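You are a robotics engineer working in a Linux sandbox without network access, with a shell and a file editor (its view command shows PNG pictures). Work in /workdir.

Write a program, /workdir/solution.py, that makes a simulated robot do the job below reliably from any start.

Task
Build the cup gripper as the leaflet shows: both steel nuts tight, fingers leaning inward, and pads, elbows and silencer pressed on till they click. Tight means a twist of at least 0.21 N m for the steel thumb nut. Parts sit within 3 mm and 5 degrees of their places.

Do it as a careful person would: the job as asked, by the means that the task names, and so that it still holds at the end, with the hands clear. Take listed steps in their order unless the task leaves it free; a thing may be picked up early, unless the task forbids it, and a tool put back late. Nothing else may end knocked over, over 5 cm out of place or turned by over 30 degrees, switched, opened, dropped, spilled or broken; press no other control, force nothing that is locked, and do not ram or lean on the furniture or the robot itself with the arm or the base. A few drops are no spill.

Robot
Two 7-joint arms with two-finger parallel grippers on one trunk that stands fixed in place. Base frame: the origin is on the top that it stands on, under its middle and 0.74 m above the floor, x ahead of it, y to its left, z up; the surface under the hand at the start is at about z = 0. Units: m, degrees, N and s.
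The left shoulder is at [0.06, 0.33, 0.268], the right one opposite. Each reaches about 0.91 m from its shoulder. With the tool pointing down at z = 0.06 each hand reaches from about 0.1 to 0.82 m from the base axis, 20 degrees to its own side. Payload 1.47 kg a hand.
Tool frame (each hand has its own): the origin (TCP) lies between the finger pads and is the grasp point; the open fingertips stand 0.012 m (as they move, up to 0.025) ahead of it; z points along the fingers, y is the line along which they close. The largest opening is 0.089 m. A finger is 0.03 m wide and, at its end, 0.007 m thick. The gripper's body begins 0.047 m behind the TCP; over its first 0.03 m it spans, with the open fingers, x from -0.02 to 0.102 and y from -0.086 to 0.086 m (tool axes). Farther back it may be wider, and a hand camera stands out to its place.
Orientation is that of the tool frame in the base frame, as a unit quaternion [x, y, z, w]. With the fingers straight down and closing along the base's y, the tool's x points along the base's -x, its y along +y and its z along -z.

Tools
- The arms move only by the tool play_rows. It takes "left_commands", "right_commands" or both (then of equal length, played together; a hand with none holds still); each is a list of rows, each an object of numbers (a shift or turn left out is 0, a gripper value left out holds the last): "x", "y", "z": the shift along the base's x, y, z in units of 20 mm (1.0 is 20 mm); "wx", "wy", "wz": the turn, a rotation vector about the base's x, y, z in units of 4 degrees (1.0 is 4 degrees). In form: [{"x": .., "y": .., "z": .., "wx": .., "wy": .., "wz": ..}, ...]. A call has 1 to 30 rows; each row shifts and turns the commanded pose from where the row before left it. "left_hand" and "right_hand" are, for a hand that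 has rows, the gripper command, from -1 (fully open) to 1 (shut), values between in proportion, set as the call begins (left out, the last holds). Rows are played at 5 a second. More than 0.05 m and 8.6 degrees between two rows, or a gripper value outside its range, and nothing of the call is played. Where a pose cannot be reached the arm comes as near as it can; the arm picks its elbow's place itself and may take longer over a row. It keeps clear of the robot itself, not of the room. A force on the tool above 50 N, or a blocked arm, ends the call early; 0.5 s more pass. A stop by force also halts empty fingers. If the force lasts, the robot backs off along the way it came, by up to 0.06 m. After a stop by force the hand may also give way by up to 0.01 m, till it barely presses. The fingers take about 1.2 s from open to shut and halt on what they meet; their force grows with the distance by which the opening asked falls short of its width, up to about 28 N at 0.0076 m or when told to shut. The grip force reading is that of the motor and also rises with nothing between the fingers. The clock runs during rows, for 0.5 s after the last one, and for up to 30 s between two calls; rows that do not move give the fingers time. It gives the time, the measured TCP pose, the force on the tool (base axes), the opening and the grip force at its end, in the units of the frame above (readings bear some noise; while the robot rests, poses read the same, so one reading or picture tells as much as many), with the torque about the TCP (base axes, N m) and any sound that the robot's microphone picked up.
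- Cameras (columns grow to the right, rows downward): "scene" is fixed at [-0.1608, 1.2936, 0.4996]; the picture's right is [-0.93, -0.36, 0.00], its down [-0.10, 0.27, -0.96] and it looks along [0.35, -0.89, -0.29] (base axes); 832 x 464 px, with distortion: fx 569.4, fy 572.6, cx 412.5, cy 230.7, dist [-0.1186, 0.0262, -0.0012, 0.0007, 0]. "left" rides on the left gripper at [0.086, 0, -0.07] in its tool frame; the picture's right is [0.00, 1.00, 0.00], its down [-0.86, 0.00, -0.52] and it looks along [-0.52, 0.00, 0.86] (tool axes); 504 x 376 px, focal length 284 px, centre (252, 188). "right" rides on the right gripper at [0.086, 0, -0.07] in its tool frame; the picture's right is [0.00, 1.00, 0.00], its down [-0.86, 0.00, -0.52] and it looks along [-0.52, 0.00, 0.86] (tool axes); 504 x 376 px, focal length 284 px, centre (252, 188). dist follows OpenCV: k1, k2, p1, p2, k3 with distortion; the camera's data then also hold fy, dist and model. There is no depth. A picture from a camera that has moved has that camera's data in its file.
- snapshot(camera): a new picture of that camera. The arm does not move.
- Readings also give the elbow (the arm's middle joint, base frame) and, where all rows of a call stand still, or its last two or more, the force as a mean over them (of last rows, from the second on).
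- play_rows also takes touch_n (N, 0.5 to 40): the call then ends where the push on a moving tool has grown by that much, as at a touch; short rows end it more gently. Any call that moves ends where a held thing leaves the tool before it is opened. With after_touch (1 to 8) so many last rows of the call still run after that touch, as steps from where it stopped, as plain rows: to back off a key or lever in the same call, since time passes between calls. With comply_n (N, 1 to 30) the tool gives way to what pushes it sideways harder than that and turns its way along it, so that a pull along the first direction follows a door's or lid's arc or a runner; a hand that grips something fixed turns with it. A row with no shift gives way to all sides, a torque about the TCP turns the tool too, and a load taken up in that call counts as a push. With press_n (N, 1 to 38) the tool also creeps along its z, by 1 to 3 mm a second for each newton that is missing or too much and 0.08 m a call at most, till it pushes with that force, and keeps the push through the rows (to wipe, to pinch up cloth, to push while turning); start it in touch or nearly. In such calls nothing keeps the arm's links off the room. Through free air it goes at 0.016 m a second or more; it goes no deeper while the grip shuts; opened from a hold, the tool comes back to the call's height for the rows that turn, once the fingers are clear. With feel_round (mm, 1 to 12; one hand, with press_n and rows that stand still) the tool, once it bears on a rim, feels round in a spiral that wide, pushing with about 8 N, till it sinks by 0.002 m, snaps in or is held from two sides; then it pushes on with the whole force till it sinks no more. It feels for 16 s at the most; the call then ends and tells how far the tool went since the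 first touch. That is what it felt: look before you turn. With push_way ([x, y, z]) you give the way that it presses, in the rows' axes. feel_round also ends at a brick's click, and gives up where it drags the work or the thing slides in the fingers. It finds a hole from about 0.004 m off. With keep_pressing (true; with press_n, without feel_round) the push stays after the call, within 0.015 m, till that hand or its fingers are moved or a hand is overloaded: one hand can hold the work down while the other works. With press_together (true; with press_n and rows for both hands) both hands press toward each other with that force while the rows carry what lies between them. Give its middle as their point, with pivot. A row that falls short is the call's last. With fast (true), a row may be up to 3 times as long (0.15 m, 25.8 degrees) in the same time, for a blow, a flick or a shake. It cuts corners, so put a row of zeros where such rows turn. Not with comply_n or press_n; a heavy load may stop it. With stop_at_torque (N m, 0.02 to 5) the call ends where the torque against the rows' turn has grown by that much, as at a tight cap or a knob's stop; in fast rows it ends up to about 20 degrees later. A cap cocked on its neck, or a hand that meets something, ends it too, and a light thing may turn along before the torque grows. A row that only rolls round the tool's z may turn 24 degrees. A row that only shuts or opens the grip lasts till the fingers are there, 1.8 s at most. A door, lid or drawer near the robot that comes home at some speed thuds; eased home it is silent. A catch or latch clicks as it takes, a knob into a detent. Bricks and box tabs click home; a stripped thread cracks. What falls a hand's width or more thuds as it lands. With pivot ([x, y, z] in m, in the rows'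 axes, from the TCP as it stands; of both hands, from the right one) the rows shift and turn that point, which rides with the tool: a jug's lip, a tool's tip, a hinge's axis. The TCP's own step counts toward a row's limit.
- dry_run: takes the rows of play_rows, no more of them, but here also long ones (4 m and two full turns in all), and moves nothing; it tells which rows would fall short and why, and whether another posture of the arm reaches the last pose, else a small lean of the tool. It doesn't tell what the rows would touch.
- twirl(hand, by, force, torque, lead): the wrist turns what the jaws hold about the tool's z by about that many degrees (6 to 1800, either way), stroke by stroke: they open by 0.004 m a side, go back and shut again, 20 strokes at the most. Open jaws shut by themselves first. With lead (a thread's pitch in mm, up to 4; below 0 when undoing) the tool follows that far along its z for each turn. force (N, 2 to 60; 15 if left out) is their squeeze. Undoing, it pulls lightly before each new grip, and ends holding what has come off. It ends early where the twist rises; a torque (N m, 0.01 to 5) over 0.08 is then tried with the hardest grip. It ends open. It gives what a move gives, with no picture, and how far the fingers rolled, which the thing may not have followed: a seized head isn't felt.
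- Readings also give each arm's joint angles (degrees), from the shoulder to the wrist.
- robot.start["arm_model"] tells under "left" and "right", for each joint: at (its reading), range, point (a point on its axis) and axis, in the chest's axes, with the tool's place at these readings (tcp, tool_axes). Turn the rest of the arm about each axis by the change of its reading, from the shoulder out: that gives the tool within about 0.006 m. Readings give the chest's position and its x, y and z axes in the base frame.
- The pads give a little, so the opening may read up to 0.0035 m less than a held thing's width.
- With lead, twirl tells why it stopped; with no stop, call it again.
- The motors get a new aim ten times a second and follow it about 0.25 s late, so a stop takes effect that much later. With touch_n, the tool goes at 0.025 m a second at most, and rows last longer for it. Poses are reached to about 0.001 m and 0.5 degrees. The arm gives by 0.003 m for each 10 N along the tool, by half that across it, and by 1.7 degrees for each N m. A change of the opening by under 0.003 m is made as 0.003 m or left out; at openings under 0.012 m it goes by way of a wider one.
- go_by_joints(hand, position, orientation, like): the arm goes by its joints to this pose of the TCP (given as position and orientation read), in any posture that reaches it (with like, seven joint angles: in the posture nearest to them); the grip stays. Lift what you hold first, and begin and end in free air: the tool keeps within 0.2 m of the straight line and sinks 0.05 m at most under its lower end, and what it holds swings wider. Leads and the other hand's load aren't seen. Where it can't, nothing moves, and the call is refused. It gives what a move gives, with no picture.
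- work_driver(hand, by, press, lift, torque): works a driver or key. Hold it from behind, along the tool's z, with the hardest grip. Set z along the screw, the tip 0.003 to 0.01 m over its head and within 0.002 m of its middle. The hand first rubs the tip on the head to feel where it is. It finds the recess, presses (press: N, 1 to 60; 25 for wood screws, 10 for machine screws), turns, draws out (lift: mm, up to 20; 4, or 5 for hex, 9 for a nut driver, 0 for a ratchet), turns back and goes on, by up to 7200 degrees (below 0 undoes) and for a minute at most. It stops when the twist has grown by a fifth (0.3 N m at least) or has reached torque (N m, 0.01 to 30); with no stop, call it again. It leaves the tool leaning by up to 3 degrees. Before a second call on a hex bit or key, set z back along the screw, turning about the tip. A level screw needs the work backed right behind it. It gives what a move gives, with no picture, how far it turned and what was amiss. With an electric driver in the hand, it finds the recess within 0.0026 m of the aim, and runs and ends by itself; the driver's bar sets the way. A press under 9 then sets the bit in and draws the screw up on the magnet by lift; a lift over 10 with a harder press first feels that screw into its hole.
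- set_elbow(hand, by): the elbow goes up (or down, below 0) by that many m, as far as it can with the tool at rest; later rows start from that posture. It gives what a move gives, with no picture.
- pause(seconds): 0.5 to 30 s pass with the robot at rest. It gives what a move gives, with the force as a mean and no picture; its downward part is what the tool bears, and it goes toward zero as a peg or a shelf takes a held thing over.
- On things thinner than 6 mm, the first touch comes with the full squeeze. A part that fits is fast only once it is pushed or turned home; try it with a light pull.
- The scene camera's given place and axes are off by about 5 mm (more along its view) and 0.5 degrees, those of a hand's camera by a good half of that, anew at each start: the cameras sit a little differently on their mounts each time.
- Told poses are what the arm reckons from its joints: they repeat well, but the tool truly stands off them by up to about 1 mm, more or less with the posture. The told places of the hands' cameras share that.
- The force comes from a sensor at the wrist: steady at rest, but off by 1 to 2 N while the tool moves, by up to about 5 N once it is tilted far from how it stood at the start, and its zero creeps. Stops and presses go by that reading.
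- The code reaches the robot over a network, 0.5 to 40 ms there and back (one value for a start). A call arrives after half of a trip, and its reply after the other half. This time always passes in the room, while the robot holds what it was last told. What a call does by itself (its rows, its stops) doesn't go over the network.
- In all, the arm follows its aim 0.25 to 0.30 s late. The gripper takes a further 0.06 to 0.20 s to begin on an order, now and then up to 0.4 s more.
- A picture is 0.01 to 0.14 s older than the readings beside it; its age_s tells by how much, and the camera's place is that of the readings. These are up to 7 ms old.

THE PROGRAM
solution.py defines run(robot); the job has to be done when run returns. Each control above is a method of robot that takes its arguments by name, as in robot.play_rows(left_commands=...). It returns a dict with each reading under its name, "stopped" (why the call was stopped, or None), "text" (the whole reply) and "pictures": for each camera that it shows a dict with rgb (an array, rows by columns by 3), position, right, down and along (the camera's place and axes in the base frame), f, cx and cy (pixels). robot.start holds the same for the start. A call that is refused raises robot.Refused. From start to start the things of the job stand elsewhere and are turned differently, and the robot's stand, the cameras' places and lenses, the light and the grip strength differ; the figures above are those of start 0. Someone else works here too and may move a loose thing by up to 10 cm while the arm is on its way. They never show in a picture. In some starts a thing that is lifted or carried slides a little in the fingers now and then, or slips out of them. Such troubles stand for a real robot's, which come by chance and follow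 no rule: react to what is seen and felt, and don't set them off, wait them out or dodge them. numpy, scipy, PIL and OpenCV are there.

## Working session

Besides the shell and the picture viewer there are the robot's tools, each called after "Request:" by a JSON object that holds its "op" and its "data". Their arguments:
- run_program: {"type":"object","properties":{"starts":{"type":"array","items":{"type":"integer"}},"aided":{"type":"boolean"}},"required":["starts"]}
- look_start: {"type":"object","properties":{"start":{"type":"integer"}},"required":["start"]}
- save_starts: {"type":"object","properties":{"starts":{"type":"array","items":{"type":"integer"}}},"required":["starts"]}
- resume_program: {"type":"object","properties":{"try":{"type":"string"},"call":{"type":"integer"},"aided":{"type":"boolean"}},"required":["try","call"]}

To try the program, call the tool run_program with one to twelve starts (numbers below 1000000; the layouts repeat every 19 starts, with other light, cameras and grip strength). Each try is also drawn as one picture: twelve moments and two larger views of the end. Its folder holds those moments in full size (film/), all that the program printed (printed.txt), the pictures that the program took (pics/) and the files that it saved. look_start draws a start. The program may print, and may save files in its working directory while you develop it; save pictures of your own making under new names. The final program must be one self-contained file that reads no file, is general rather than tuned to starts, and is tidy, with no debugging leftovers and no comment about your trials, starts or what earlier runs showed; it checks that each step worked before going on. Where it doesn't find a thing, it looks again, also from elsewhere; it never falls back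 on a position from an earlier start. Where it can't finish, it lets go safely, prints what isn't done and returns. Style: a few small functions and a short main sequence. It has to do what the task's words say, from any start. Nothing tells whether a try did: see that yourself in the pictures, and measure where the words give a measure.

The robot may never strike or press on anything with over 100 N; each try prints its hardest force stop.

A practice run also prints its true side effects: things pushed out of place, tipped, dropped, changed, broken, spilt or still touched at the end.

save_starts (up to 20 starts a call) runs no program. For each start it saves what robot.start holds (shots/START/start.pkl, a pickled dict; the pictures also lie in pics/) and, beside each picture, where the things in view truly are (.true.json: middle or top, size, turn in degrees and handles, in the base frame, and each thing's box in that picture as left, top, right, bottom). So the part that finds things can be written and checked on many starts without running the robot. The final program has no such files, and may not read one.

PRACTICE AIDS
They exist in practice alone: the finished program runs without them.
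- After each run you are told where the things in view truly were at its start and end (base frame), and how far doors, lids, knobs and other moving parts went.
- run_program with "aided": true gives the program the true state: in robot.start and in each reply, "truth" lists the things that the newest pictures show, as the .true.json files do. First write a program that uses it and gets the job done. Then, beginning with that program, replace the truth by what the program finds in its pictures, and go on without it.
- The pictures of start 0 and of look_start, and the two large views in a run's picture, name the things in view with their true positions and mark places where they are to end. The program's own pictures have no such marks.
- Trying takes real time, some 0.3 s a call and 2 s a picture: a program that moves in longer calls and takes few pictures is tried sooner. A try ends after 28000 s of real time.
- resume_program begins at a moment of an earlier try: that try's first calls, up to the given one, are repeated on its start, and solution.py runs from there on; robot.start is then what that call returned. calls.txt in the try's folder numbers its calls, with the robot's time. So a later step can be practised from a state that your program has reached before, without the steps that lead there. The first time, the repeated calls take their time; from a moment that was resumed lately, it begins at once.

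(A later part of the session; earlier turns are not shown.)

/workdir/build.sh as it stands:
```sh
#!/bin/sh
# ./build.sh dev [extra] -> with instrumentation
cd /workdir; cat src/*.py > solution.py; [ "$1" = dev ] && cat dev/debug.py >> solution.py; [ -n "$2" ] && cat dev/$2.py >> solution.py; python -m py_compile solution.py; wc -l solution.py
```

```bash
cd /workdir; python - <<'E'
import ast,re,collections
s=open('solution.py').read(); t=ast.parse(s)
names=collections.Counter(re.findall(r'[A-Za-z_]\w*',s))
defs=set()
for n in ast.walk(t):
    if isinstance(n,(ast.FunctionDef,ast.ClassDef)): defs.add(n.name)
    if isinstance(n,ast.Name) and isinstance(n.ctx,ast.Store): defs.add(n.id)
    if isinstance(n,ast.Attribute) and isinstance(n.ctx,ast.Store): defs.add(n.attr)
    if isinstance(n,ast.alias): defs.add(n.asname or n.name)
    if isinstance(n,ast.arg): defs.add(n.arg)
print([d for d in defs if names[d]<2])
E
cp -r src /tmp/src_038; ./build.sh dev; cat dev/debug.py | head -80; df -h /workdir | tail -1; du -sh runs
```

```text
[]
1781 solution.py


# ---- development instrumentation (never part of the final program)
import pickle as _pk, time as _time, traceback as _tb
_LOG = open('log.txt', 'w', buffering=1); _ST = dict(n=0, robot=None, bench=None, pending=None, t=0, dry=0, truth=None)
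np.set_printoptions(precision=1, suppress=True, linewidth=200)
def _log(*a): print(f"[{_ST['t']:6.1f} c{_ST.get('calls',0)}]", *a, file=_LOG)
def _draw(v, things):
    k = 2; a = cv2.resize(v.rgb[:, :, ::-1], None, fx=k, fy=k, interpolation=cv2.INTER_CUBIC); a = (255 * a.clip(0, 1) ** 0.7).astype('uint8')
    for t in things:
        if t.kind in (LEAFLET, STAND): continue
        for p in v.outline(t, things)[1]:
            if abs(p).max() < 2000: cv2.circle(a, tuple(int(q) for q in ((p + 0.5) * k - 0.5) * 16), 10, (0, 0, 255), -1, cv2.LINE_AA, 4)
    return a
def _flush():
    if _ST['pending']:
        n, v, raw = _ST['pending']; _ST['pending'] = None; b = _ST['bench']
        if v.tool[2, 3] < 0.29: cv2.imwrite(f'v{n:03d}.jpg', _draw(v, b.things), [1, 88])
        raw.update(things=[(t.kind.name, t.pose, t.score) for t in b.things], built=[b.things.index(t) for t in b.built if t in b.things], mount=v.arm.mount, held_after=v.arm.held)
        _pk.dump(raw, open(f'v{n:03d}.pkl', 'wb'))
class _Spy:
    def __init__(s, r): s._r = r; s.start = r.start; s.Refused = r.Refused
    def __getattr__(s, name):
        def call(**kw):
            if name != 'dry_run': _flush()
            else: _ST['dry'] += 1
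            rep = getattr(s._r, name)(**kw); _ST['t'] = rep.get('time_s', _ST['t']); _ST['calls'] = _ST.get('calls', 0) + 1
            if name == 'snapshot': _ST['pic'] = rep['pictures'][kw['camera']]; _ST['truth'] = rep.get('truth')
            for sd in 'left', 'right':
                if sd + '_elbow' in rep and name != 'dry_run' and (sd + '_commands' in kw or kw.get('hand') == sd):
                    if rep[sd + '_elbow'][2] < 0.42 and rep[sd + '_joint angles'][1] < -30 and rep['time_s'] > _ST.get('el', 0) + 5: _ST['el'] = rep['time_s']; _log('    ELBOW', name, sd, rep[sd + '_elbow'], rep[sd + '_joint angles'])
            opts = {k: v for k, v in kw.items() if not k.endswith(('commands', '_hand'))}
            extra = [l for l in rep['text'].split('\n') if not l.startswith(('time_s', 'left_', 'right_', 'chest', 'head pan', 'left joints', 'right joints', 'truth', 'hardest press', 'stops so far'))]
            if name not in ('dry_run', 'snapshot', 'go_by_joints') and (set(opts) - {'touch_n'} or rep['stopped'] or extra):
                side = kw.get('hand') or ('left' if 'left_commands' in kw else 'right')
                _log('   ', name, opts if name != 'twirl' else '', 'pos', np.array(rep[side + '_position']) * 1000, 'F', rep[side + '_wrist_force'], *(['M', rep[side + '_moment']] if name == 'twirl' else []), 'open', rep[side + '_opening'], '|', ' / '.join(extra)[:420])
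            return rep
        return call
_look = Arm.look
def _look2(arm):
    v = _look(arm); _ST['n'] += 1
    _ST['pending'] = (_ST['n'], v, dict(side=arm.side, pic=_ST['pic'], tool=v.tool, opening=arm.opening, truth=_ST['truth'], held=arm.held if arm.load else None, load=arm.load and arm.load.kind.name))
    return v
Arm.look = _look2
def _wrap(owner, name, before=None, after=None):
    get, put = (owner.get, owner.__setitem__) if isinstance(owner, dict) else (lambda n: getattr(owner, n), lambda n, f: setattr(owner, n, f))
    f = get(name)
    if f is None: return
    def g(*a, **k):
        memo = before(*a, **k) if before else None
        try: out = f(*a, **k)
        except Trouble as e: _log('TROUBLE in', name, e); raise
        after and after(memo, out, *a, **k); return out
    put(name, g)
def _d(a, b): return f'{(b[:3,3]-a[:3,3])*1000} {turn_between(a,b)}'
G = globals()
_wrap(Bench, '__init__', after=lambda m, o, b, r: _ST.update(bench=b))
_wrap(Bench, 'survey', after=lambda m, o, b, s: _log('survey', f'wall {b.wall:.3f}', ' '.join(f'{t.kind.name[:4]}({t.middle[0]*1000:.0f},{t.middle[1]*1000:.0f} {t.score:.2f}{" STRAY" * t.stray})' for t in b.things if t not in b.built[1:])))
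_wrap(Bench, 'confirm', lambda b, p, v, **k: p.pose, lambda m, o, b, p, v, **k: len(v) <= 2 and _log(f"  v{_ST['n']} confirm", p.kind.name, o, f'{p.score:.2f}', _d(m, p.pose)))
_wrap(Bench, 'track_housing', lambda b, *a: b.built[0].pose, lambda m, o, b, *a: _log(f"  v{_ST['n']} housing {b.built[0].score:.2f}", _d(m, b.built[0].pose), f'z {b.built[0].pose[2,3]*1000:.1f}'))
_wrap(G, 'is_on', after=lambda m, o, b, a, s: _log('  is_on', o, (a.pose @ a.held - s.slot(b))[:3, 3] * 1000))
_wrap(G, 'let_go', lambda a: a.load and _log('  release', (a.pose @ a.held - a.load.pose)[:3, 3] * 1000, np.array(a.reply[a.side + '_joint angles']).round().astype(int), 'elbow'))
_wrap(Bench, 'seek_housing', after=lambda *a: _log('  SEEK housing'))
_wrap(Bench, 'track_load', lambda b, a, v: a.held, lambda m, o, b, a, v: _log(f"  v{_ST['n']} load {a.load.score:.2f}", _d(m, a.held)))
_wrap(G, 'choose_move', lambda *a: (_time.process_time(), _ST['dry']), lambda m, o, *a: _log('move', o[0].kind.name, o[0].middle * 1000, o[1].arm.side, 'FINAL' if apart(o[1].target, a[2]) < MM else ('ROUGH' if o[1].hold.rough else 'stage') + f' {o[1].target[:3,3]*1000} up={upright(o[1].target)}', f'w{o[1].hold.width} pitch {np.degrees(np.arcsin((o[0].pose @ o[1].hold.tool)[2, 0])):.0f} skew {o[1].hold.skew:.0f} cost {o[1].cost:.1f}', 'pick', o[1].arm.polar(o[0].pose @ o[1].hold.tool) * [1000, 1, 1000, 1, 1, 1], 'place', o[1].arm.polar(o[1].target @ inv(o[1].hold.held)) * [1000, 1, 1000, 1, 1, 1], f"{_time.process_time()-m[0]:.0f}s {_ST['dry']-m[1]} dry"))
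_wrap(G, 'pick_up', after=lambda m, o, b, p, mv: _log('  picked', o, f'opening {mv.arm.opening*1000:.1f}', np.array(mv.arm.reply[mv.arm.side + '_joint angles']).round().astype(int), 'elbow'))
_wrap(G, 'aim', after=lambda m, o, b, a, s: _log('  seat', o[:3, 3] * 1000, f'parent {b.built[s.parent].score:.2f}'))
_wrap(G, 'install', lambda b, s: _log('=====', s.name), lambda m, o, b, s: _log('  done', o, s.name, *([f'{b.built[-1].score:.2f}', (b.built[-1].pose - s.ideal(b))[:3, 3] * 1000, f'yaw {(turn_between(s.ideal(b), b.built[-1].pose)[2] + 90) % 180 - 90:.1f}' if s.kind.sweep else ''] if b.built else [])))
for _n in ('engage', 'set_down', 'clear_hands'): _wrap(G, _n)
_run = run
def run(robot):
    try: _run(_Spy(robot))
    except Exception: _log(_tb.format_exc()); print(_tb.format_exc()[-150:])
    _flush()
/dev/vda        252G   17G   65G  21% /
15G	runs
```

Request:
{"op": "run_program", "data": {"starts": [125,126,127,128,129,130,131,132]}}

```text
start 125: the program ran to its end; ended at 1406 s after 640 calls; force stops 0; side effects: none; picture: runs/038_start125/film.png
truly, at the start (base frame, m): wedge piston middle [0.397, 0.245, 0.024], turned 24.0 degrees; sliding jaw middle [0.031, -0.205, 0.021], turned -50.0 degrees; cup finger middle [0.253, -0.261, 0.038], turned -91.0 degrees; sliding jaw middle [0.138, -0.006, 0.021], turned -136.0 degrees; cup finger middle [0.1, 0.078, 0.038], turned -57.0 degrees; guide cover middle [0.343, 0.01, 0.006], turned 94.0 degrees; finger pad middle [0.295, -0.216, 0.013], turned -117.0 degrees; finger pad middle [0.238, -0.12, 0.013], turned 97.0 degrees; steel thumb nut middle [0.347, -0.226, 0.011], turned 30.0 degrees; air elbow middle [0.24, 0.233, 0.007], turned 67.0 degrees; steel thumb nut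 middle [0.425, -0.025, 0.011], turned 23.0 degrees; air elbow middle [0.448, 0.31, 0.007], turned -39.0 degrees; air silencer middle [0.316, 0.227, 0.01], turned 4.0 degrees; gripper leaflet middle [0.57, -0.019, 0.133], turned -92.0 degrees; cavity half middle [0.387, 0.436, 0.044], turned -90.0 degrees; cavity half middle [0.387, 0.512, 0.044], turned 90.0 degrees
truly, at the end (base frame, m): wedge piston middle [0.256, 0.035, 0.03], turned -35.0 degrees; sliding jaw middle [0.257, 0.075, 0.045], turned 90.0 degrees; cup finger middle [0.257, -0.008, 0.092], turned -90.0 degrees; sliding jaw middle [0.257, -0.005, 0.045], turned -90.0 degrees; cup finger middle [0.257, 0.078, 0.092], turned 90.0 degrees; guide cover middle [0.256, 0.036, 0.042], turned 90.0 degrees; finger pad middle [0.257, 0.069, 0.125], turned -74.0 degrees; finger pad middle [0.257, 0.0, 0.125], turned 112.0 degrees; steel thumb nut middle [0.257, 0.135, 0.058], turned -142.0 degrees; air elbow middle [0.203, 0.083, 0.03], turned -89.0 degrees; steel thumb nut middle [0.256, -0.065, 0.058], turned 1.0 degrees; air elbow middle [0.203, -0.013, 0.03], turned -89.0 degrees; air silencer middle [0.207, 0.035, 0.034], turned -76.0 degrees; core pin middle [0.357, 0.675, 0.072], turned -90.0 degrees; guide bush middle [0.357, 0.625, 0.05], turned -90.0 degrees; core pin middle [0.357, 0.725, 0.072], turned -90.0 degrees
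left nut: the fingers met something on the way down to the nut
The gripper is built.

start 126: the program ran to its end; ended at 2073 s after 985 calls; force stops 0; side effects: none; picture: runs/038_start126/film.png
truly, at the start (base frame, m): wedge piston middle [0.428, 0.289, 0.024], turned 176.0 degrees; sliding jaw middle [0.14, -0.077, 0.021], turned 54.0 degrees; cup finger middle [0.372, 0.111, 0.038], turned -153.0 degrees; sliding jaw middle [0.274, -0.227, 0.021], turned 14.0 degrees; cup finger middle [0.187, -0.227, 0.038], turned 87.0 degrees; guide cover middle [0.387, -0.145, 0.006], turned -87.0 degrees; finger pad middle [0.573, -0.355, 0.013], turned -98.0 degrees; finger pad middle [0.297, -0.441, 0.013], turned -135.0 degrees; steel thumb nut middle [0.362, -0.34, 0.011], turned 20.0 degrees; air elbow middle [0.133, 0.017, 0.007], turned -130.0 degrees; steel thumb nut middle [0.47, -0.089, 0.011], turned 49.0 degrees; air elbow middle [0.412, 0.022, 0.007], turned 49.0 degrees; air silencer middle [0.125, 0.161, 0.01], turned 29.0 degrees; gripper leaflet middle [0.611, -0.054, 0.133], turned -90.0 degrees; gripper housing middle [0.288, -0.015, 0.032], turned -90.0 degrees; cavity half middle [0.342, 0.387, 0.044], turned -90.0 degrees
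truly, at the end (base frame, m): sliding jaw middle [0.308, -0.055, 0.045], turned -90.0 degrees; cup finger middle [0.308, -0.057, 0.092], turned -90.0 degrees; sliding jaw middle [0.307, 0.025, 0.045], turned 90.0 degrees; cup finger middle [0.307, 0.028, 0.092], turned 90.0 degrees; guide cover middle [0.307, -0.014, 0.042], turned -90.0 degrees; finger pad middle [0.307, 0.019, 0.125], turned 160.0 degrees; finger pad middle [0.308, -0.049, 0.125], turned -119.0 degrees; steel thumb nut middle [0.307, 0.085, 0.058], turned 58.0 degrees; air elbow middle [0.253, 0.033, 0.03], turned -90.0 degrees; steel thumb nut middle [0.308, -0.115, 0.058], turned 26.0 degrees; air elbow middle [0.254, -0.063, 0.03], turned -89.0 degrees; air silencer middle [0.257, -0.015, 0.034], turned -34.0 degrees; core pin middle [0.407, 0.625, 0.072], turned -90.0 degrees; core pin middle [0.407, 0.675, 0.072], turned -90.0 degrees; guide bush middle [0.407, 0.575, 0.05], turned -90.0 degrees; mould base middle [0.282, 0.65, 0.082], turned -90.0 degrees
right jaw: stopped in row 10 (left hand): the held thing left the tool; the commanded pose is now the measured one
left finger: stopped in row 3 (right hand): the held thing left the tool; the commanded pose is now the measured one
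right pad: stopped in row 21 (right hand): the held thing left the tool; the commanded pose is now the measured one
The gripper is built.

start 127: the program ran to its end; ended at 2526 s after 1140 calls; force stops 0; side effects: none; picture: runs/038_start127/film.png
truly, at the start (base frame, m): wedge piston middle [0.294, 0.277, 0.024], turned -112.0 degrees; sliding jaw middle [0.069, -0.197, 0.021], turned 151.0 degrees; cup finger middle [0.086, -0.031, 0.038], turned -154.0 degrees; sliding jaw middle [0.216, -0.303, 0.021], turned 118.0 degrees; cup finger middle [0.31, -0.458, 0.038], turned -113.0 degrees; guide cover middle [0.359, 0.084, 0.006], turned -91.0 degrees; finger pad middle [0.298, -0.314, 0.013], turned -79.0 degrees; finger pad middle [0.443, -0.287, 0.013], turned 24.0 degrees; steel thumb nut middle [0.321, -0.228, 0.011], turned 101.0 degrees; air elbow middle [0.076, 0.052, 0.007], turned 22.0 degrees; steel thumb nut middle [0.372, -0.344, 0.011], turned 54.0 degrees; air elbow middle [0.25, 0.206, 0.007], turned -92.0 degrees; air silencer middle [0.204, 0.262, 0.01], turned -12.0 degrees; gripper leaflet middle [0.526, -0.032, 0.133], turned -95.0 degrees; cavity half middle [0.387, 0.387, 0.044], turned -90.0 degrees; gripper housing middle [0.238, -0.015, 0.032], turned -90.0 degrees
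truly, at the end (base frame, m): wedge piston middle [0.257, -0.023, 0.03], turned -113.0 degrees; sliding jaw middle [0.259, 0.017, 0.045], turned 88.0 degrees; cup finger middle [0.259, 0.02, 0.092], turned 88.0 degrees; sliding jaw middle [0.256, -0.063, 0.045], turned -92.0 degrees; cup finger middle [0.256, -0.065, 0.092], turned -91.0 degrees; guide cover middle [0.257, -0.024, 0.042], turned -92.0 degrees; finger pad middle [0.256, -0.057, 0.125], turned -109.0 degrees; finger pad middle [0.258, 0.011, 0.125], turned 172.0 degrees; steel thumb nut middle [0.254, -0.123, 0.058], turned 81.0 degrees; air elbow middle [0.205, 0.027, 0.03], turned -93.0 degrees; steel thumb nut middle [0.26, 0.077, 0.058], turned 142.0 degrees; air elbow middle [0.202, -0.069, 0.03], turned -91.0 degrees; air silencer middle [0.207, -0.021, 0.034], turned -106.0 degrees; core pin middle [0.357, 0.625, 0.072], turned -90.0 degrees; core pin middle [0.357, 0.675, 0.072], turned -90.0 degrees; guide bush middle [0.357, 0.575, 0.05], turned -90.0 degrees
left jaw: stopped in row 3 (right hand): the held thing left the tool; the commanded pose is now the measured one
right nut: stopped in row 3 (right hand): the held thing left the tool; the commanded pose is now the measured one
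left nut: stopped in row 21 (right hand): the held thing left the tool; the commanded pose is now the measured one
left nut: the nut is not where it was
left elbow: stopped in row 29 (left hand): the held thing left the tool; the commanded pose is now the measured one
The gripper is built.

start 128: the program ran to its end; ended at 1275 s after 572 calls; force stops 0; side effects: none; picture: runs/038_start128/film.png
truly, at the start (base frame, m): wedge piston middle [0.184, -0.036, 0.024], turned -117.0 degrees; sliding jaw middle [0.302, 0.037, 0.021], turned -170.0 degrees; cup finger middle [0.464, -0.5, 0.038], turned -46.0 degrees; sliding jaw middle [0.456, -0.159, 0.021], turned 31.0 degrees; cup finger middle [0.326, -0.363, 0.038], turned -53.0 degrees; guide cover middle [0.426, 0.075, 0.006], turned -107.0 degrees; finger pad middle [0.374, -0.165, 0.013], turned -134.0 degrees; finger pad middle [0.465, -0.407, 0.013], turned 166.0 degrees; steel thumb nut middle [0.464, -0.256, 0.011], turned 106.0 degrees; air elbow middle [0.331, 0.096, 0.007], turned -120.0 degrees; steel thumb nut middle [0.182, -0.176, 0.011], turned 37.0 degrees; air elbow middle [0.174, 0.062, 0.007], turned 137.0 degrees; air silencer middle [0.142, 0.173, 0.01], turned 94.0 degrees; gripper leaflet middle [0.621, -0.194, 0.133], turned -91.0 degrees; cavity half middle [0.437, 0.287, 0.044], turned -90.0 degrees; cavity half middle [0.342, 0.287, 0.044], turned -90.0 degrees
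truly, at the end (base frame, m): wedge piston middle [0.307, -0.114, 0.03], turned -117.0 degrees; sliding jaw middle [0.306, -0.073, 0.045], turned 90.0 degrees; cup finger middle [0.306, -0.156, 0.092], turned -91.0 degrees; sliding jaw middle [0.306, -0.154, 0.045], turned -90.0 degrees; cup finger middle [0.306, -0.071, 0.092], turned 91.0 degrees; guide cover middle [0.306, -0.114, 0.042], turned -89.0 degrees; finger pad middle [0.306, -0.079, 0.125], turned -118.0 degrees; finger pad middle [0.307, -0.148, 0.125], turned -104.0 degrees; steel thumb nut middle [0.307, -0.214, 0.058], turned 85.0 degrees; air elbow middle [0.252, -0.067, 0.03], turned -90.0 degrees; steel thumb nut middle [0.305, -0.014, 0.058], turned -13.0 degrees; air elbow middle [0.253, -0.163, 0.03], turned -89.0 degrees; air silencer middle [0.256, -0.115, 0.034], turned -160.0 degrees; core pin middle [0.407, 0.575, 0.072], turned -90.0 degrees; core pin middle [0.407, 0.525, 0.072], turned -90.0 degrees; mould base middle [0.282, 0.55, 0.082], turned -90.0 degrees
The gripper is built.

start 129: the program ran to its end; ended at 1458 s after 668 calls; force stops 0; side effects: none; picture: runs/038_start129/film.png
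truly, at the start (base frame, m): wedge piston middle [0.374, 0.3, 0.024], turned 42.0 degrees; sliding jaw middle [0.348, -0.366, 0.021], turned 55.0 degrees; cup finger middle [0.487, -0.229, 0.038], turned -3.0 degrees; sliding jaw middle [0.17, -0.161, 0.021], turned -57.0 degrees; cup finger middle [0.555, -0.288, 0.038], turned -135.0 degrees; guide cover middle [0.441, 0.01, 0.006], turned -85.0 degrees; finger pad middle [0.359, -0.303, 0.013], turned 168.0 degrees; finger pad middle [0.413, -0.187, 0.013], turned -40.0 degrees; steel thumb nut middle [0.027, -0.132, 0.011], turned -93.0 degrees; air elbow middle [0.28, 0.225, 0.007], turned 7.0 degrees; steel thumb nut middle [0.193, -0.251, 0.011], turned 84.0 degrees; air elbow middle [0.371, 0.017, 0.007], turned -106.0 degrees; air silencer middle [0.362, 0.197, 0.01], turned -2.0 degrees; gripper leaflet middle [0.608, 0.066, 0.133], turned -85.0 degrees; cavity half middle [0.437, 0.436, 0.044], turned -90.0 degrees; cavity half middle [0.342, 0.436, 0.044], turned -90.0 degrees
truly, at the end (base frame, m): wedge piston middle [0.307, 0.035, 0.03], turned 43.0 degrees; sliding jaw middle [0.306, -0.004, 0.045], turned -90.0 degrees; cup finger middle [0.307, 0.079, 0.092], turned 91.0 degrees; sliding jaw middle [0.307, 0.076, 0.045], turned 90.0 degrees; cup finger middle [0.307, -0.006, 0.092], turned -90.0 degrees; guide cover middle [0.306, 0.036, 0.042], turned -90.0 degrees; finger pad middle [0.307, 0.07, 0.125], turned -132.0 degrees; finger pad middle [0.307, 0.002, 0.125], turned -12.0 degrees; steel thumb nut middle [0.306, -0.065, 0.058], turned -11.0 degrees; air elbow middle [0.253, 0.083, 0.03], turned -90.0 degrees; steel thumb nut middle [0.307, 0.135, 0.058], turned 92.0 degrees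; air elbow middle [0.253, -0.013, 0.03], turned -90.0 degrees; air silencer middle [0.257, 0.035, 0.034], turned -56.0 degrees; core pin middle [0.407, 0.675, 0.072], turned -90.0 degrees; guide bush middle [0.407, 0.625, 0.05], turned -90.0 degrees; cavity half middle [0.342, 0.512, 0.044], turned 90.0 degrees
left elbow: the elbow is not where it was
The gripper is built.

start 130: the program ran to its end; ended at 2198 s after 1040 calls; force stops 0; side effects: none; picture: runs/038_start130/film.png
truly, at the start (base frame, m): wedge piston middle [0.187, 0.278, 0.024], turned 151.0 degrees; sliding jaw middle [0.106, 0.067, 0.021], turned -69.0 degrees; cup finger middle [0.341, -0.059, 0.038], turned -133.0 degrees; sliding jaw middle [0.103, -0.046, 0.021], turned -4.0 degrees; cup finger middle [0.253, -0.308, 0.038], turned -108.0 degrees; guide cover middle [0.392, 0.118, 0.006], turned -98.0 degrees; finger pad middle [0.337, -0.28, 0.013], turned 125.0 degrees; finger pad middle [0.555, -0.299, 0.013], turned -178.0 degrees; steel thumb nut middle [0.157, -0.208, 0.011], turned 176.0 degrees; air elbow middle [0.301, 0.287, 0.007], turned 162.0 degrees; steel thumb nut middle [0.226, -0.412, 0.011], turned 6.0 degrees; air elbow middle [0.153, 0.159, 0.007], turned 107.0 degrees; air silencer middle [0.084, 0.216, 0.01], turned 67.0 degrees; cavity half middle [0.387, 0.437, 0.044], turned -90.0 degrees; cavity half middle [0.387, 0.512, 0.044], turned 90.0 degrees; cavity half middle [0.292, 0.437, 0.044], turned -90.0 degrees
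truly, at the end (base frame, m): wedge piston middle [0.257, 0.035, 0.03], turned -177.0 degrees; sliding jaw middle [0.257, 0.075, 0.045], turned 90.0 degrees; cup finger middle [0.256, -0.007, 0.092], turned -90.0 degrees; sliding jaw middle [0.257, -0.004, 0.045], turned -90.0 degrees; cup finger middle [0.257, 0.078, 0.092], turned 90.0 degrees; guide cover middle [0.256, 0.036, 0.042], turned -90.0 degrees; finger pad middle [0.257, 0.069, 0.125], turned 169.0 degrees; finger pad middle [0.256, 0.001, 0.125], turned -134.0 degrees; steel thumb nut middle [0.257, 0.135, 0.058], turned -34.0 degrees; air elbow middle [0.203, -0.013, 0.03], turned -90.0 degrees; steel thumb nut middle [0.257, -0.065, 0.058], turned 29.0 degrees; air elbow middle [0.203, 0.083, 0.03], turned -90.0 degrees; air silencer middle [0.207, 0.035, 0.034], turned -48.0 degrees; core pin middle [0.357, 0.675, 0.072], turned -90.0 degrees; guide bush middle [0.357, 0.625, 0.05], turned -90.0 degrees; core pin middle [0.357, 0.725, 0.072], turned -90.0 degrees
piston: stopped in row 3 (left hand): the held thing left the tool; the commanded pose is now the measured one
piston: stopped in row 10 (right hand): the held thing left the tool; the commanded pose is now the measured one
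left nut: stopped in row 3 (right hand): the held thing left the tool; the commanded pose is now the measured one
The gripper is built.

start 131: the program ran to its end; ended at 2037 s after 939 calls; force stops 0; side effects: none; picture: runs/038_start131/film.png
truly, at the start (base frame, m): wedge piston middle [0.247, 0.136, 0.024], turned 133.0 degrees; sliding jaw middle [0.19, -0.284, 0.021], turned 177.0 degrees; cup finger middle [0.14, -0.074, 0.038], turned 117.0 degrees; sliding jaw middle [0.492, -0.385, 0.021], turned 37.0 degrees; cup finger middle [0.516, -0.304, 0.038], turned 78.0 degrees; guide cover middle [0.397, -0.069, 0.006], turned -82.0 degrees; finger pad middle [0.386, -0.3, 0.013], turned -32.0 degrees; steel thumb nut middle [0.311, -0.28, 0.011], turned 52.0 degrees; air elbow middle [0.168, 0.112, 0.007], turned 54.0 degrees; steel thumb nut middle [0.297, -0.199, 0.011], turned 23.0 degrees; air elbow middle [0.104, 0.044, 0.007], turned 166.0 degrees; air silencer middle [0.4, 0.249, 0.01], turned 142.0 degrees; gripper leaflet middle [0.613, 0.01, 0.133], turned -88.0 degrees; cavity half middle [0.437, 0.387, 0.044], turned -90.0 degrees; cavity half middle [0.342, 0.387, 0.044], turned -90.0 degrees; gripper housing middle [0.288, -0.015, 0.032], turned -90.0 degrees
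truly, at the end (base frame, m): wedge piston middle [0.307, -0.015, 0.03], turned 105.0 degrees; sliding jaw middle [0.307, 0.026, 0.045], turned 90.0 degrees; cup finger middle [0.307, 0.028, 0.092], turned 90.0 degrees; sliding jaw middle [0.307, -0.055, 0.045], turned -90.0 degrees; cup finger middle [0.307, -0.058, 0.092], turned -90.0 degrees; guide cover middle [0.306, -0.015, 0.042], turned -90.0 degrees; finger pad middle [0.307, -0.049, 0.125], turned 12.0 degrees; finger pad middle [0.307, 0.02, 0.125], turned -77.0 degrees; steel thumb nut middle [0.307, -0.115, 0.058], turned 78.0 degrees; air elbow middle [0.253, -0.063, 0.03], turned -89.0 degrees; steel thumb nut middle [0.307, 0.085, 0.058], turned -67.0 degrees; air elbow middle [0.253, 0.033, 0.03], turned -90.0 degrees; air silencer middle [0.257, -0.015, 0.034], turned -36.0 degrees; core pin middle [0.407, 0.625, 0.072], turned -90.0 degrees; core pin middle [0.407, 0.675, 0.072], turned -90.0 degrees; guide bush middle [0.407, 0.575, 0.05], turned -90.0 degrees
right jaw: stopped in row 3 (right hand): the held thing left the tool; the commanded pose is now the measured one
left jaw: the jaw is not where it was
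left jaw: stopped in row 3 (left hand): the held thing left the tool; the commanded pose is now the measured one
right nut: stopped in row 3 (left hand): the held thing left the tool; the commanded pose is now the measured one
The gripper is built.

start 132: the program ran to its end; ended at 2154 s after 987 calls; force stops 0; side effects: none; picture: runs/038_start132/film.png
truly, at the start (base frame, m): wedge piston middle [0.309, 0.317, 0.024], turned 97.0 degrees; sliding jaw middle [0.215, -0.284, 0.021], turned -60.0 degrees; cup finger middle [0.297, -0.375, 0.038], turned 40.0 degrees; sliding jaw middle [0.237, -0.143, 0.021], turned -43.0 degrees; cup finger middle [0.38, -0.193, 0.038], turned 32.0 degrees; guide cover middle [0.407, 0.0, 0.006], turned -83.0 degrees; finger pad middle [0.285, -0.219, 0.013], turned 111.0 degrees; finger pad middle [0.343, -0.267, 0.013], turned 166.0 degrees; steel thumb nut middle [0.158, -0.117, 0.011], turned 7.0 degrees; air elbow middle [0.128, 0.056, 0.007], turned 12.0 degrees; steel thumb nut middle [0.449, -0.227, 0.011], turned -54.0 degrees; air elbow middle [0.165, 0.111, 0.007], turned 128.0 degrees; air silencer middle [0.41, 0.158, 0.01], turned 57.0 degrees; gripper leaflet middle [0.586, 0.096, 0.133], turned -87.0 degrees; gripper housing middle [0.288, 0.035, 0.032], turned -90.0 degrees; cavity half middle [0.437, 0.437, 0.044], turned -90.0 degrees
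truly, at the end (base frame, m): wedge piston middle [0.307, 0.035, 0.03], turned 97.0 degrees; sliding jaw middle [0.307, 0.076, 0.045], turned 90.0 degrees; cup finger middle [0.307, 0.079, 0.092], turned 89.0 degrees; sliding jaw middle [0.307, -0.007, 0.045], turned -90.0 degrees; cup finger middle [0.306, -0.01, 0.092], turned -90.0 degrees; guide cover middle [0.306, 0.035, 0.042], turned -90.0 degrees; finger pad middle [0.307, 0.07, 0.125], turned 110.0 degrees; finger pad middle [0.307, -0.001, 0.125], turned -149.0 degrees; steel thumb nut middle [0.307, -0.065, 0.058], turned -28.0 degrees; air elbow middle [0.253, -0.013, 0.03], turned -88.0 degrees; steel thumb nut middle [0.307, 0.135, 0.058], turned -32.0 degrees; air elbow middle [0.253, 0.083, 0.03], turned -90.0 degrees; air silencer middle [0.257, 0.035, 0.034], turned -57.0 degrees; core pin middle [0.407, 0.675, 0.072], turned -90.0 degrees; guide bush middle [0.407, 0.625, 0.05], turned -90.0 degrees; cavity half middle [0.342, 0.512, 0.044], turned 90.0 degrees
right jaw: the jaw is not where it was
right elbow: the right arm fell short of its aim
left finger: stopped in row 1 (right hand): the held thing left the tool; the commanded pose is now the measured one
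left finger: stopped in row 3 (left hand): the held thing left the tool; the commanded pose is now the measured one
left finger: stopped in row 3 (right hand): the held thing left the tool; the commanded pose is now the measured one
The gripper is built.
```

```bash
cd /workdir; for f in runs/038_*/log.txt; do echo $f $(grep -c "torque asked" $f) $(grep -c "heard: .*\(snap\|click\)" $f); done; grep -B6 -A12 "met something" runs/038_start125/log.txt | cut -c1-230 | head -30; echo; grep -n "housing" runs/038_start127/log.txt | awk '{print}' | grep -v "survey" | cut -c1-100 | awk -F'[][]' '{split($4,a," "); if (a[1]^2+a[2]^2>2.5) print}'
```

```text
runs/038_start125/log.txt 2 5
runs/038_start126/log.txt 2 5
runs/038_start127/log.txt 2 5
runs/038_start128/log.txt 2 5
runs/038_start129/log.txt 2 5
runs/038_start130/log.txt 2 5
runs/038_start131/log.txt 2 5
runs/038_start132/log.txt 2 5
[ 582.2 c240]   v37 housing 0.55 [-0.4  0.1  0.1] [-0.  -0.  -0.2] z -0.1
[ 582.2 c240]   done True right nut 0.57 [ 0.6 -0.7 -0.5] 
[ 582.2 c240] ===== left nut
[ 593.7 c245] move nut [ 346.5 -225.4   10.3] right FINAL w30 pitch -0 skew 0 cost 0.0 pick [305.   20.1  34.7  -5.6   0.    0. ] place [505.8  67.   82.4  -7.5  -0.1   0. ] 0s 2 dry
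[ 602.8 c249]   v38 confirm nut True 0.37 [-0.  -0.1 -0.3] [ 0. -0. -0.]
[ 607.2 c252]     play_rows {'touch_n': 5} pos [ 346.3 -225.    46.3] F [0.2, 0.1, 0.3] open 0.0436 | stopped in row 5 (right hand): the force on the tool changed by as much as was asked; the commanded pose now lies on the row's l
[ 607.2 c252] TROUBLE in pick_up the fingers met something on the way down to the nut
[ 696.6 c300]   v56 housing 0.59 [ 0.2 -0.5 -0. ] [0.1 0.1 0.2] z -0.1
[ 696.6 c300] survey wall 0.692 hous(238,35 0.59) leaf(570,-19 0.86) pad(237,-120 0.54) elbo(241,233 0.61) elbo(448,310 0.60) nut(347,-226 0.46) fing(100,79 0.58) sile(316,227 0.54) fing(253,-261 0.49) pad(338,-186 0.55)
[ 696.6 c302] move nut [ 346.8 -225.6    9.8] left FINAL w30 pitch -0 skew 0 cost 1.3 pick [625.3 -62.7  34.3 152.2   0.    0. ] place [277.3 -44.7  82.6 -15.6   0.1   0. ] 0s 2 dry
[ 739.2 c307]   v57 confirm nut True 0.56 [ 0.4 -0.1  0. ] [-0.  0. -0.]
[ 748.0 c314]   picked True opening 30.1 [ 52  40  14  86 -11  55 158] elbow
[ 753.9 c316]   v58 load 0.54 [0.  0.  0.3] [ 0.  -0.   0.1]
[ 753.9 c316]   v58 housing 0.53 [-0.4 -0.   0.3] [-0.1 -0.1  0. ] z 0.2
[ 753.9 c316]   seat [256.7 135.1  48.1] parent 0.53
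[ 759.9 c321]     play_rows {'touch_n': 4} pos [256.9 135.5  90.6] F [-0.2, 0.2, 0.3] open 0.0301 | stopped in row 5 (left hand): the force on the tool changed by as much as was asked; the commanded pose now lies on the row's line
[ 759.9 c321]   is_on True [0.4 0.3 7. ]
[ 814.0 c322]     twirl  pos [256.9 135.8  87.6] F [0.5, -0.1, -0.2] M [0.04, 0.08, -0.01] open 0.0452 | fingers rolled: 900.0 / strokes: 6
[ 877.1 c323]     twirl  pos [257.2 135.4  84. ] F [0.0, -0.4, -0.1] M [0.08, 0.0, -0.01] open 0.0452 | fingers rolled: 900.0 / strokes: 6

80:[ 563.1 c277]   v56 housing 0.57 [ 0.5 -7.3  0.2] [-0.   0.  -1.8] z 0.5
```

```bash
cd /workdir; grep -B8 -A10 "fell short" runs/038_start132/log.txt | cut -c1-330 | head -40; grep "done\|=====" runs/038_start132/log.txt | grep done
```

```text
[1014.7 c384]     play_rows {'press_n': 15} pos [257.6  34.3  56. ] F [-2.9, 3.9, 14.8] open 0.02 | 
[1016.0 c385]     play_rows {'press_n': 17} pos [257.6  34.3  55.9] F [-3.5, 4.4, 17.5] open 0.02 | heard: snap
[1016.0 c385]   release [0.3 0.1 0.6] [ 37  -2  20 152   0  30  56] elbow
[1020.1 c389]   v65 housing 0.82 [-0.1  0.1 -0.3] [-0.   0.8  0. ] z 0.8
[1020.1 c389]   done True silencer 0.67 [-0.1  0.1 -0.3] 
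[1020.1 c389] ===== right elbow
[1036.8 c394] move elbow [165.7 111.2   7.3] right stage [158.  -80.5   0. ] up=True w25 pitch 55 skew 12 cost 14.0 pick [469.2  75.7  28.1 161.3  17.6  52.1] place [265.6  64.2  31.  -83.4  34.8   4. ] 6s 2 dry
[1048.3 c398]     play_rows {} pos [273.5 113.9 121.1] F [-0.6, 0.8, -1.6] open 0.0448 | right hand out of reach, approached as far as the arm can: row 11 (row 11: the arm is stretched; short by 0.018 m and 5.0 degrees)
[1048.3 c398] TROUBLE in pick_up the right arm fell short of its aim
[1140.8 c447]   v83 housing 0.57 [ 0.7  0.2 -0.4] [ 0.  -0.2  0. ] z 0.4
[1140.8 c447] survey wall 0.741 hous(289,35 0.57) leaf(587,96 0.90) pad(343,-267 0.65) pad(285,-218 0.65) elbo(166,111 0.51) elbo(129,56 0.55) fing(381,-193 0.48) fing(297,-374 0.55)
[1140.8 c449] move elbow [128.8  55.7   7.7] left stage [159.5 -82.    0. ] up=True w25 pitch 55 skew 12 cost 14.3 pick [ 299.   -75.1   28.1 -161.7  -17.3   52.2] place [443.1 -75.7  31.   26.5 -15.6  31.3] 6s 2 dry
[1201.7 c457]   v84 confirm elbow True 0.65 [ 0.2 -0.1 -0. ] [ 0.   0.  -0.9]
[1210.7 c464]   picked True opening 25.2 [  15   48   59  114  -18   95 -145] elbow
[1246.9 c474]     play_rows {'touch_n': 2} pos [ 169.7 -100.    34. ] F [0.4, 0.3, 0.0] open 0.0252 | stopped in row 2 (left hand): the force on the tool changed by as much as was asked; the commanded pose now lies on the row's line, as far along as the tool got
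[1246.9 c474]   release [ 0.3 -0.5  3.1] [49 40 25 99 -2 77 25] elbow
[1250.1 c479] move elbow [156.  -84.   14.1] left FINAL w16 pitch -0 skew 0 cost 3.2 pick [423.8 -76.4  33.  106.4   0.    0. ] place [396.  -60.1  49.3  59.9   0.   -0. ] 0s 2 dry
[1259.8 c484]   v85 confirm elbow True 0.59 [-4.  -3.6  0.1] [ 0.  -0.  -1.4]
[1259.8 c484]   picked False opening 30.0 [ 58   6  18 138  -3  36 109] elbow
[ 167.2 c76]   done True piston 0.53 [0.4 0.1 0.3] 
[ 341.4 c158]   done True right jaw 0.61 [ 0.1 -1.8  0.9] yaw 0.1
[ 429.9 c210]   done True left jaw 0.61 [0.1 1.4 0.6] yaw -0.0
[ 482.5 c242]   done True cover 0.76 [-0.5 -0.7  1. ] yaw -0.0
[ 665.1 c272]   done True right nut 0.62 [ 0.7 -0.1 -0.4] 
[ 869.7 c303]   done True left nut 0.43 [-0.2  0.  -1. ] 
[1020.1 c389]   done True silencer 0.67 [-0.1  0.1 -0.3] 
[1292.6 c513]   done True right elbow 0.58 [-0.   0.2  0.2] yaw 1.0
[1419.3 c594]   done True left elbow 0.53 [-0.1 -0.1 -0.1] yaw -0.5
[1473.1 c626]   done True right finger 0.54 [ 0.3 -2.2  2. ] yaw 0.3
[2039.3 c914]   done True left finger 0.69 [-0.2 -0.1  1.8] yaw 0.1
[2088.3 c948]   done True right pad 0.28 [ 0.1 -0.8  0.4] 
[2140.6 c982]   done True left pad 0.41 [0.5 1.1 1. ] 
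```

```bash
cd /workdir; sed -n 56,82p runs/038_start127/log.txt | cut -c1-260; echo; awk '/===== right jaw/,/done True left jaw/' runs/038_start132/log.txt | cut -c1-200 | tail -32
```

```text
[ 503.4 c241]   is_on True [ 0.3  0.  -0.2]
[ 505.3 c243]   release [-0.2 -0.1  0. ] [ 44   6  17 141  -4  33 154] elbow
[ 508.5 c247]   v50 housing 0.64 [ 0.  -0.   0.1] [ 0.  -0.1  0.1] z 0.7
[ 508.5 c247]   done True left jaw 0.56 [-0.1 -1.2  0.7] yaw -0.3
[ 508.5 c247] ===== cover
[ 508.5 c249] move cover [358.4  83.8   6.4] right FINAL w56 pitch -0 skew 0 cost 0.0 pick [510.2  54.2  24.6  34.6   0.    0. ] place [371.8  58.1  60.8  32.1   0.    0. ] 0s 2 dry
[ 517.6 c253]   v51 confirm cover True 0.74 [0.1 0.8 0.7] [0.1 0.  0. ]
[ 529.1 c260]   picked True opening 56.1 [ 27  23  29 118 -16  42 -24] elbow
[ 532.1 c262]   v52 load 0.46 [ 0.   0.  -0.1] [0.  0.1 0.1]
[ 532.1 c262]   v52 housing 0.49 [-0.  -0.1 -0.4] [0.1 0.  0. ] z 0.3
[ 532.1 c262]   seat [256.6 -14.6  36.3] parent 0.49
[ 538.9 c267]     play_rows {'touch_n': 4} pos [256.6 -14.2  70.6] F [0.5, -0.9, -2.7] open 0.0561 | stopped in row 7 (right hand): the force on the tool changed by as much as was asked; the commanded pose now lies on the row's line, as far along as the tool g
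[ 538.9 c268]   v53 load 0.32 [-0.  0. -1.] [0.  0.  0.1]
[ 538.9 c268]   is_on False [ 0.  -0.3 11.2]
[ 540.7 c269]     play_rows {'press_n': 9} pos [256.7 -14.2  66.7] F [-2.5, -5.0, 6.7] open 0.0561 | 
[ 540.7 c270]   v54 load 0.27 [-0.  -0.  -1.2] [0.  0.  0.1]
[ 540.7 c270]   is_on False [ 0.2 -0.1  8.6]
[ 542.5 c271]     play_rows {'press_n': 9} pos [256.7 -14.1  66.7] F [-1.4, -3.1, 3.3] open 0.0561 | 
[ 542.5 c272]   v55 load 0.26 [-0.  -0.   0.2] [-0.   0.   0.1]
[ 542.5 c272]   is_on False [ 0.2 -0.1  8.4]
[ 559.0 c273]     play_rows {'press_n': 9, 'feel_round': 3} pos [257.1 -22.9  57.2] F [-1.4, -4.3, 10.1] open 0.0561 | the right tool went since the first touch: [0.0003, -0.0089, -0.0034]
[ 559.0 c273]   is_on True [ 0.6 -9.2 -1.1]
[ 559.0 c273]   release [ 0.6 -9.2 -1.1] [ 22   0  35 150  -1  31 -29] elbow
[ 563.1 c277]   SEEK housing
[ 563.1 c277]   v56 housing 0.57 [ 0.5 -7.3  0.2] [-0.   0.  -1.8] z 0.5
[ 563.1 c277]   done True cover 0.70 [-0.2 -0.7  0.7] yaw -0.4
[ 563.1 c277] ===== right nut

[ 172.5 c82]   v23 confirm jaw False 0.29 [ 52.3 -10.5  16.9] [ 77.3 -68.8   1.9]
[ 172.5 c82] TROUBLE in pick_up the jaw is not where it was
[ 270.9 c131]   v41 housing 0.70 [ 0.2  0.5 -0.3] [-0.1  0.   0.2] z 0.7
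[ 270.9 c131] survey wall 0.741 hous(288,35 0.70) cove(407,-0 0.85) leaf(587,96 0.90) pad(343,-267 0.66) pad(285,-218 0.67) elbo(166,111 0.64) elbo(129,56 0.60) nut(158,-117 0.52) nut(449,-228 0.50) j
[ 270.9 c133] move jaw [ 315.3 -147.7   21. ] left FINAL w22 pitch -0 skew 0 cost 0.0 pick [545.4 -61.7  40.7  21.3   0.    0. ] place [419.8 -53.9  64.6 -36.1   0.1  -0.1] 0s 2 dry
[ 313.4 c138]   v42 confirm jaw True 0.55 [-1.   0.1 -1.1] [-0.1  0.   0.2]
[ 326.3 c145]   picked True opening 22.0 [ 44  26  19 110 -11  46  29] elbow
[ 329.7 c147]   v43 load 0.43 [ 0.1 -0.  -1. ] [0.  0.  0.1]
[ 329.7 c147]   v43 housing 0.72 [-0.3 -0.2  0.3] [ 0.   0.1 -0.2] z 0.9
[ 329.7 c147]   seat [307.1  -9.4  24.9] parent 0.72
[ 336.3 c152]     play_rows {'touch_n': 4} pos [307.1  -9.   63.3] F [0.2, 0.2, -2.7] open 0.022 | stopped in row 6 (left hand): the force on the tool changed by as much as was asked; the commanded po
[ 336.3 c152]   is_on True [ 0.1 -0.1 -0.3]
[ 338.2 c154]   release [ 0.2 -0.3 -0.1] [ 30   8  24 139  -6  34 -32] elbow
[ 341.4 c158]   v44 housing 0.66 [0.1 0.  0.2] [-0.   0.   0.2] z 1.1
[ 341.4 c158]   done True right jaw 0.61 [ 0.1 -1.8  0.9] yaw 0.1
[ 341.4 c158] ===== left jaw
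[ 355.1 c163] move jaw [ 215.  -284.2   21.1] right stage [ 429.5 -342.     0. ] up=True w30 pitch -20 skew 0 cost 5.1 pick [163.   15.1  44.2  15.1  -5.2  19.3] place [369.9  -1.8  43.3  61.8 -17.7  
[ 363.9 c167]   v45 confirm jaw True 0.61 [ 0.  -0.2 -0.3] [ 0.  -0.  -0.2]
[ 377.7 c174]   picked True opening 30.0 [ 14 -34   7 170   0  64 -11] elbow
[ 389.1 c181]     play_rows {'touch_n': 2} pos [ 429.5 -341.4   44.7] F [-0.7, 0.2, -2.6] open 0.03 | stopped in row 2 (right hand): the force on the tool changed by as much as was asked; the commande
[ 389.1 c181]   release [-0.2  0.3  0.9] [  6   9   0 139 -22  46 -36] elbow
[ 392.4 c186] move jaw [ 426.  -340.    20.2] right FINAL w22 pitch -0 skew 0 cost 0.0 pick [369.7  -1.9  40.  -28.1   0.    0. ] place [477.7  58.8  65.   31.2   0.   -0. ] 0s 2 dry
[ 398.3 c190]   v46 confirm jaw True 0.61 [-0.5  0.8 -0.2] [-0.  -0.   0.3]
[ 412.2 c197]   picked True opening 22.0 [  1  -4  -3 148  -1  36  28] elbow
[ 417.9 c199]   v47 load 0.45 [ 0.   0.  -0.8] [-0.   0.   0.1]
[ 417.9 c199]   v47 housing 0.65 [ 0.   0.6 -0.4] [-0.1  0.   0.2] z 0.7
[ 417.9 c199]   seat [307.3  79.3  24.6] parent 0.65
[ 424.8 c204]     play_rows {'touch_n': 4} pos [306.9  79.3  63.3] F [-0.1, 0.9, -2.4] open 0.022 | stopped in row 8 (right hand): the force on the tool changed by as much as was asked; the commanded 
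[ 424.8 c204]   is_on True [-0.4 -0.1 -0.1]
[ 426.7 c206]   release [0.  0.5 0.1] [ 33  18  26 126 -13  38 -22] elbow
[ 429.9 c210]   v48 housing 0.64 [-0.1 -0.2  0.2] [ 0.  -0.  -0.1] z 0.9
[ 429.9 c210]   done True left jaw 0.61 [0.1 1.4 0.6] yaw -0.0
```

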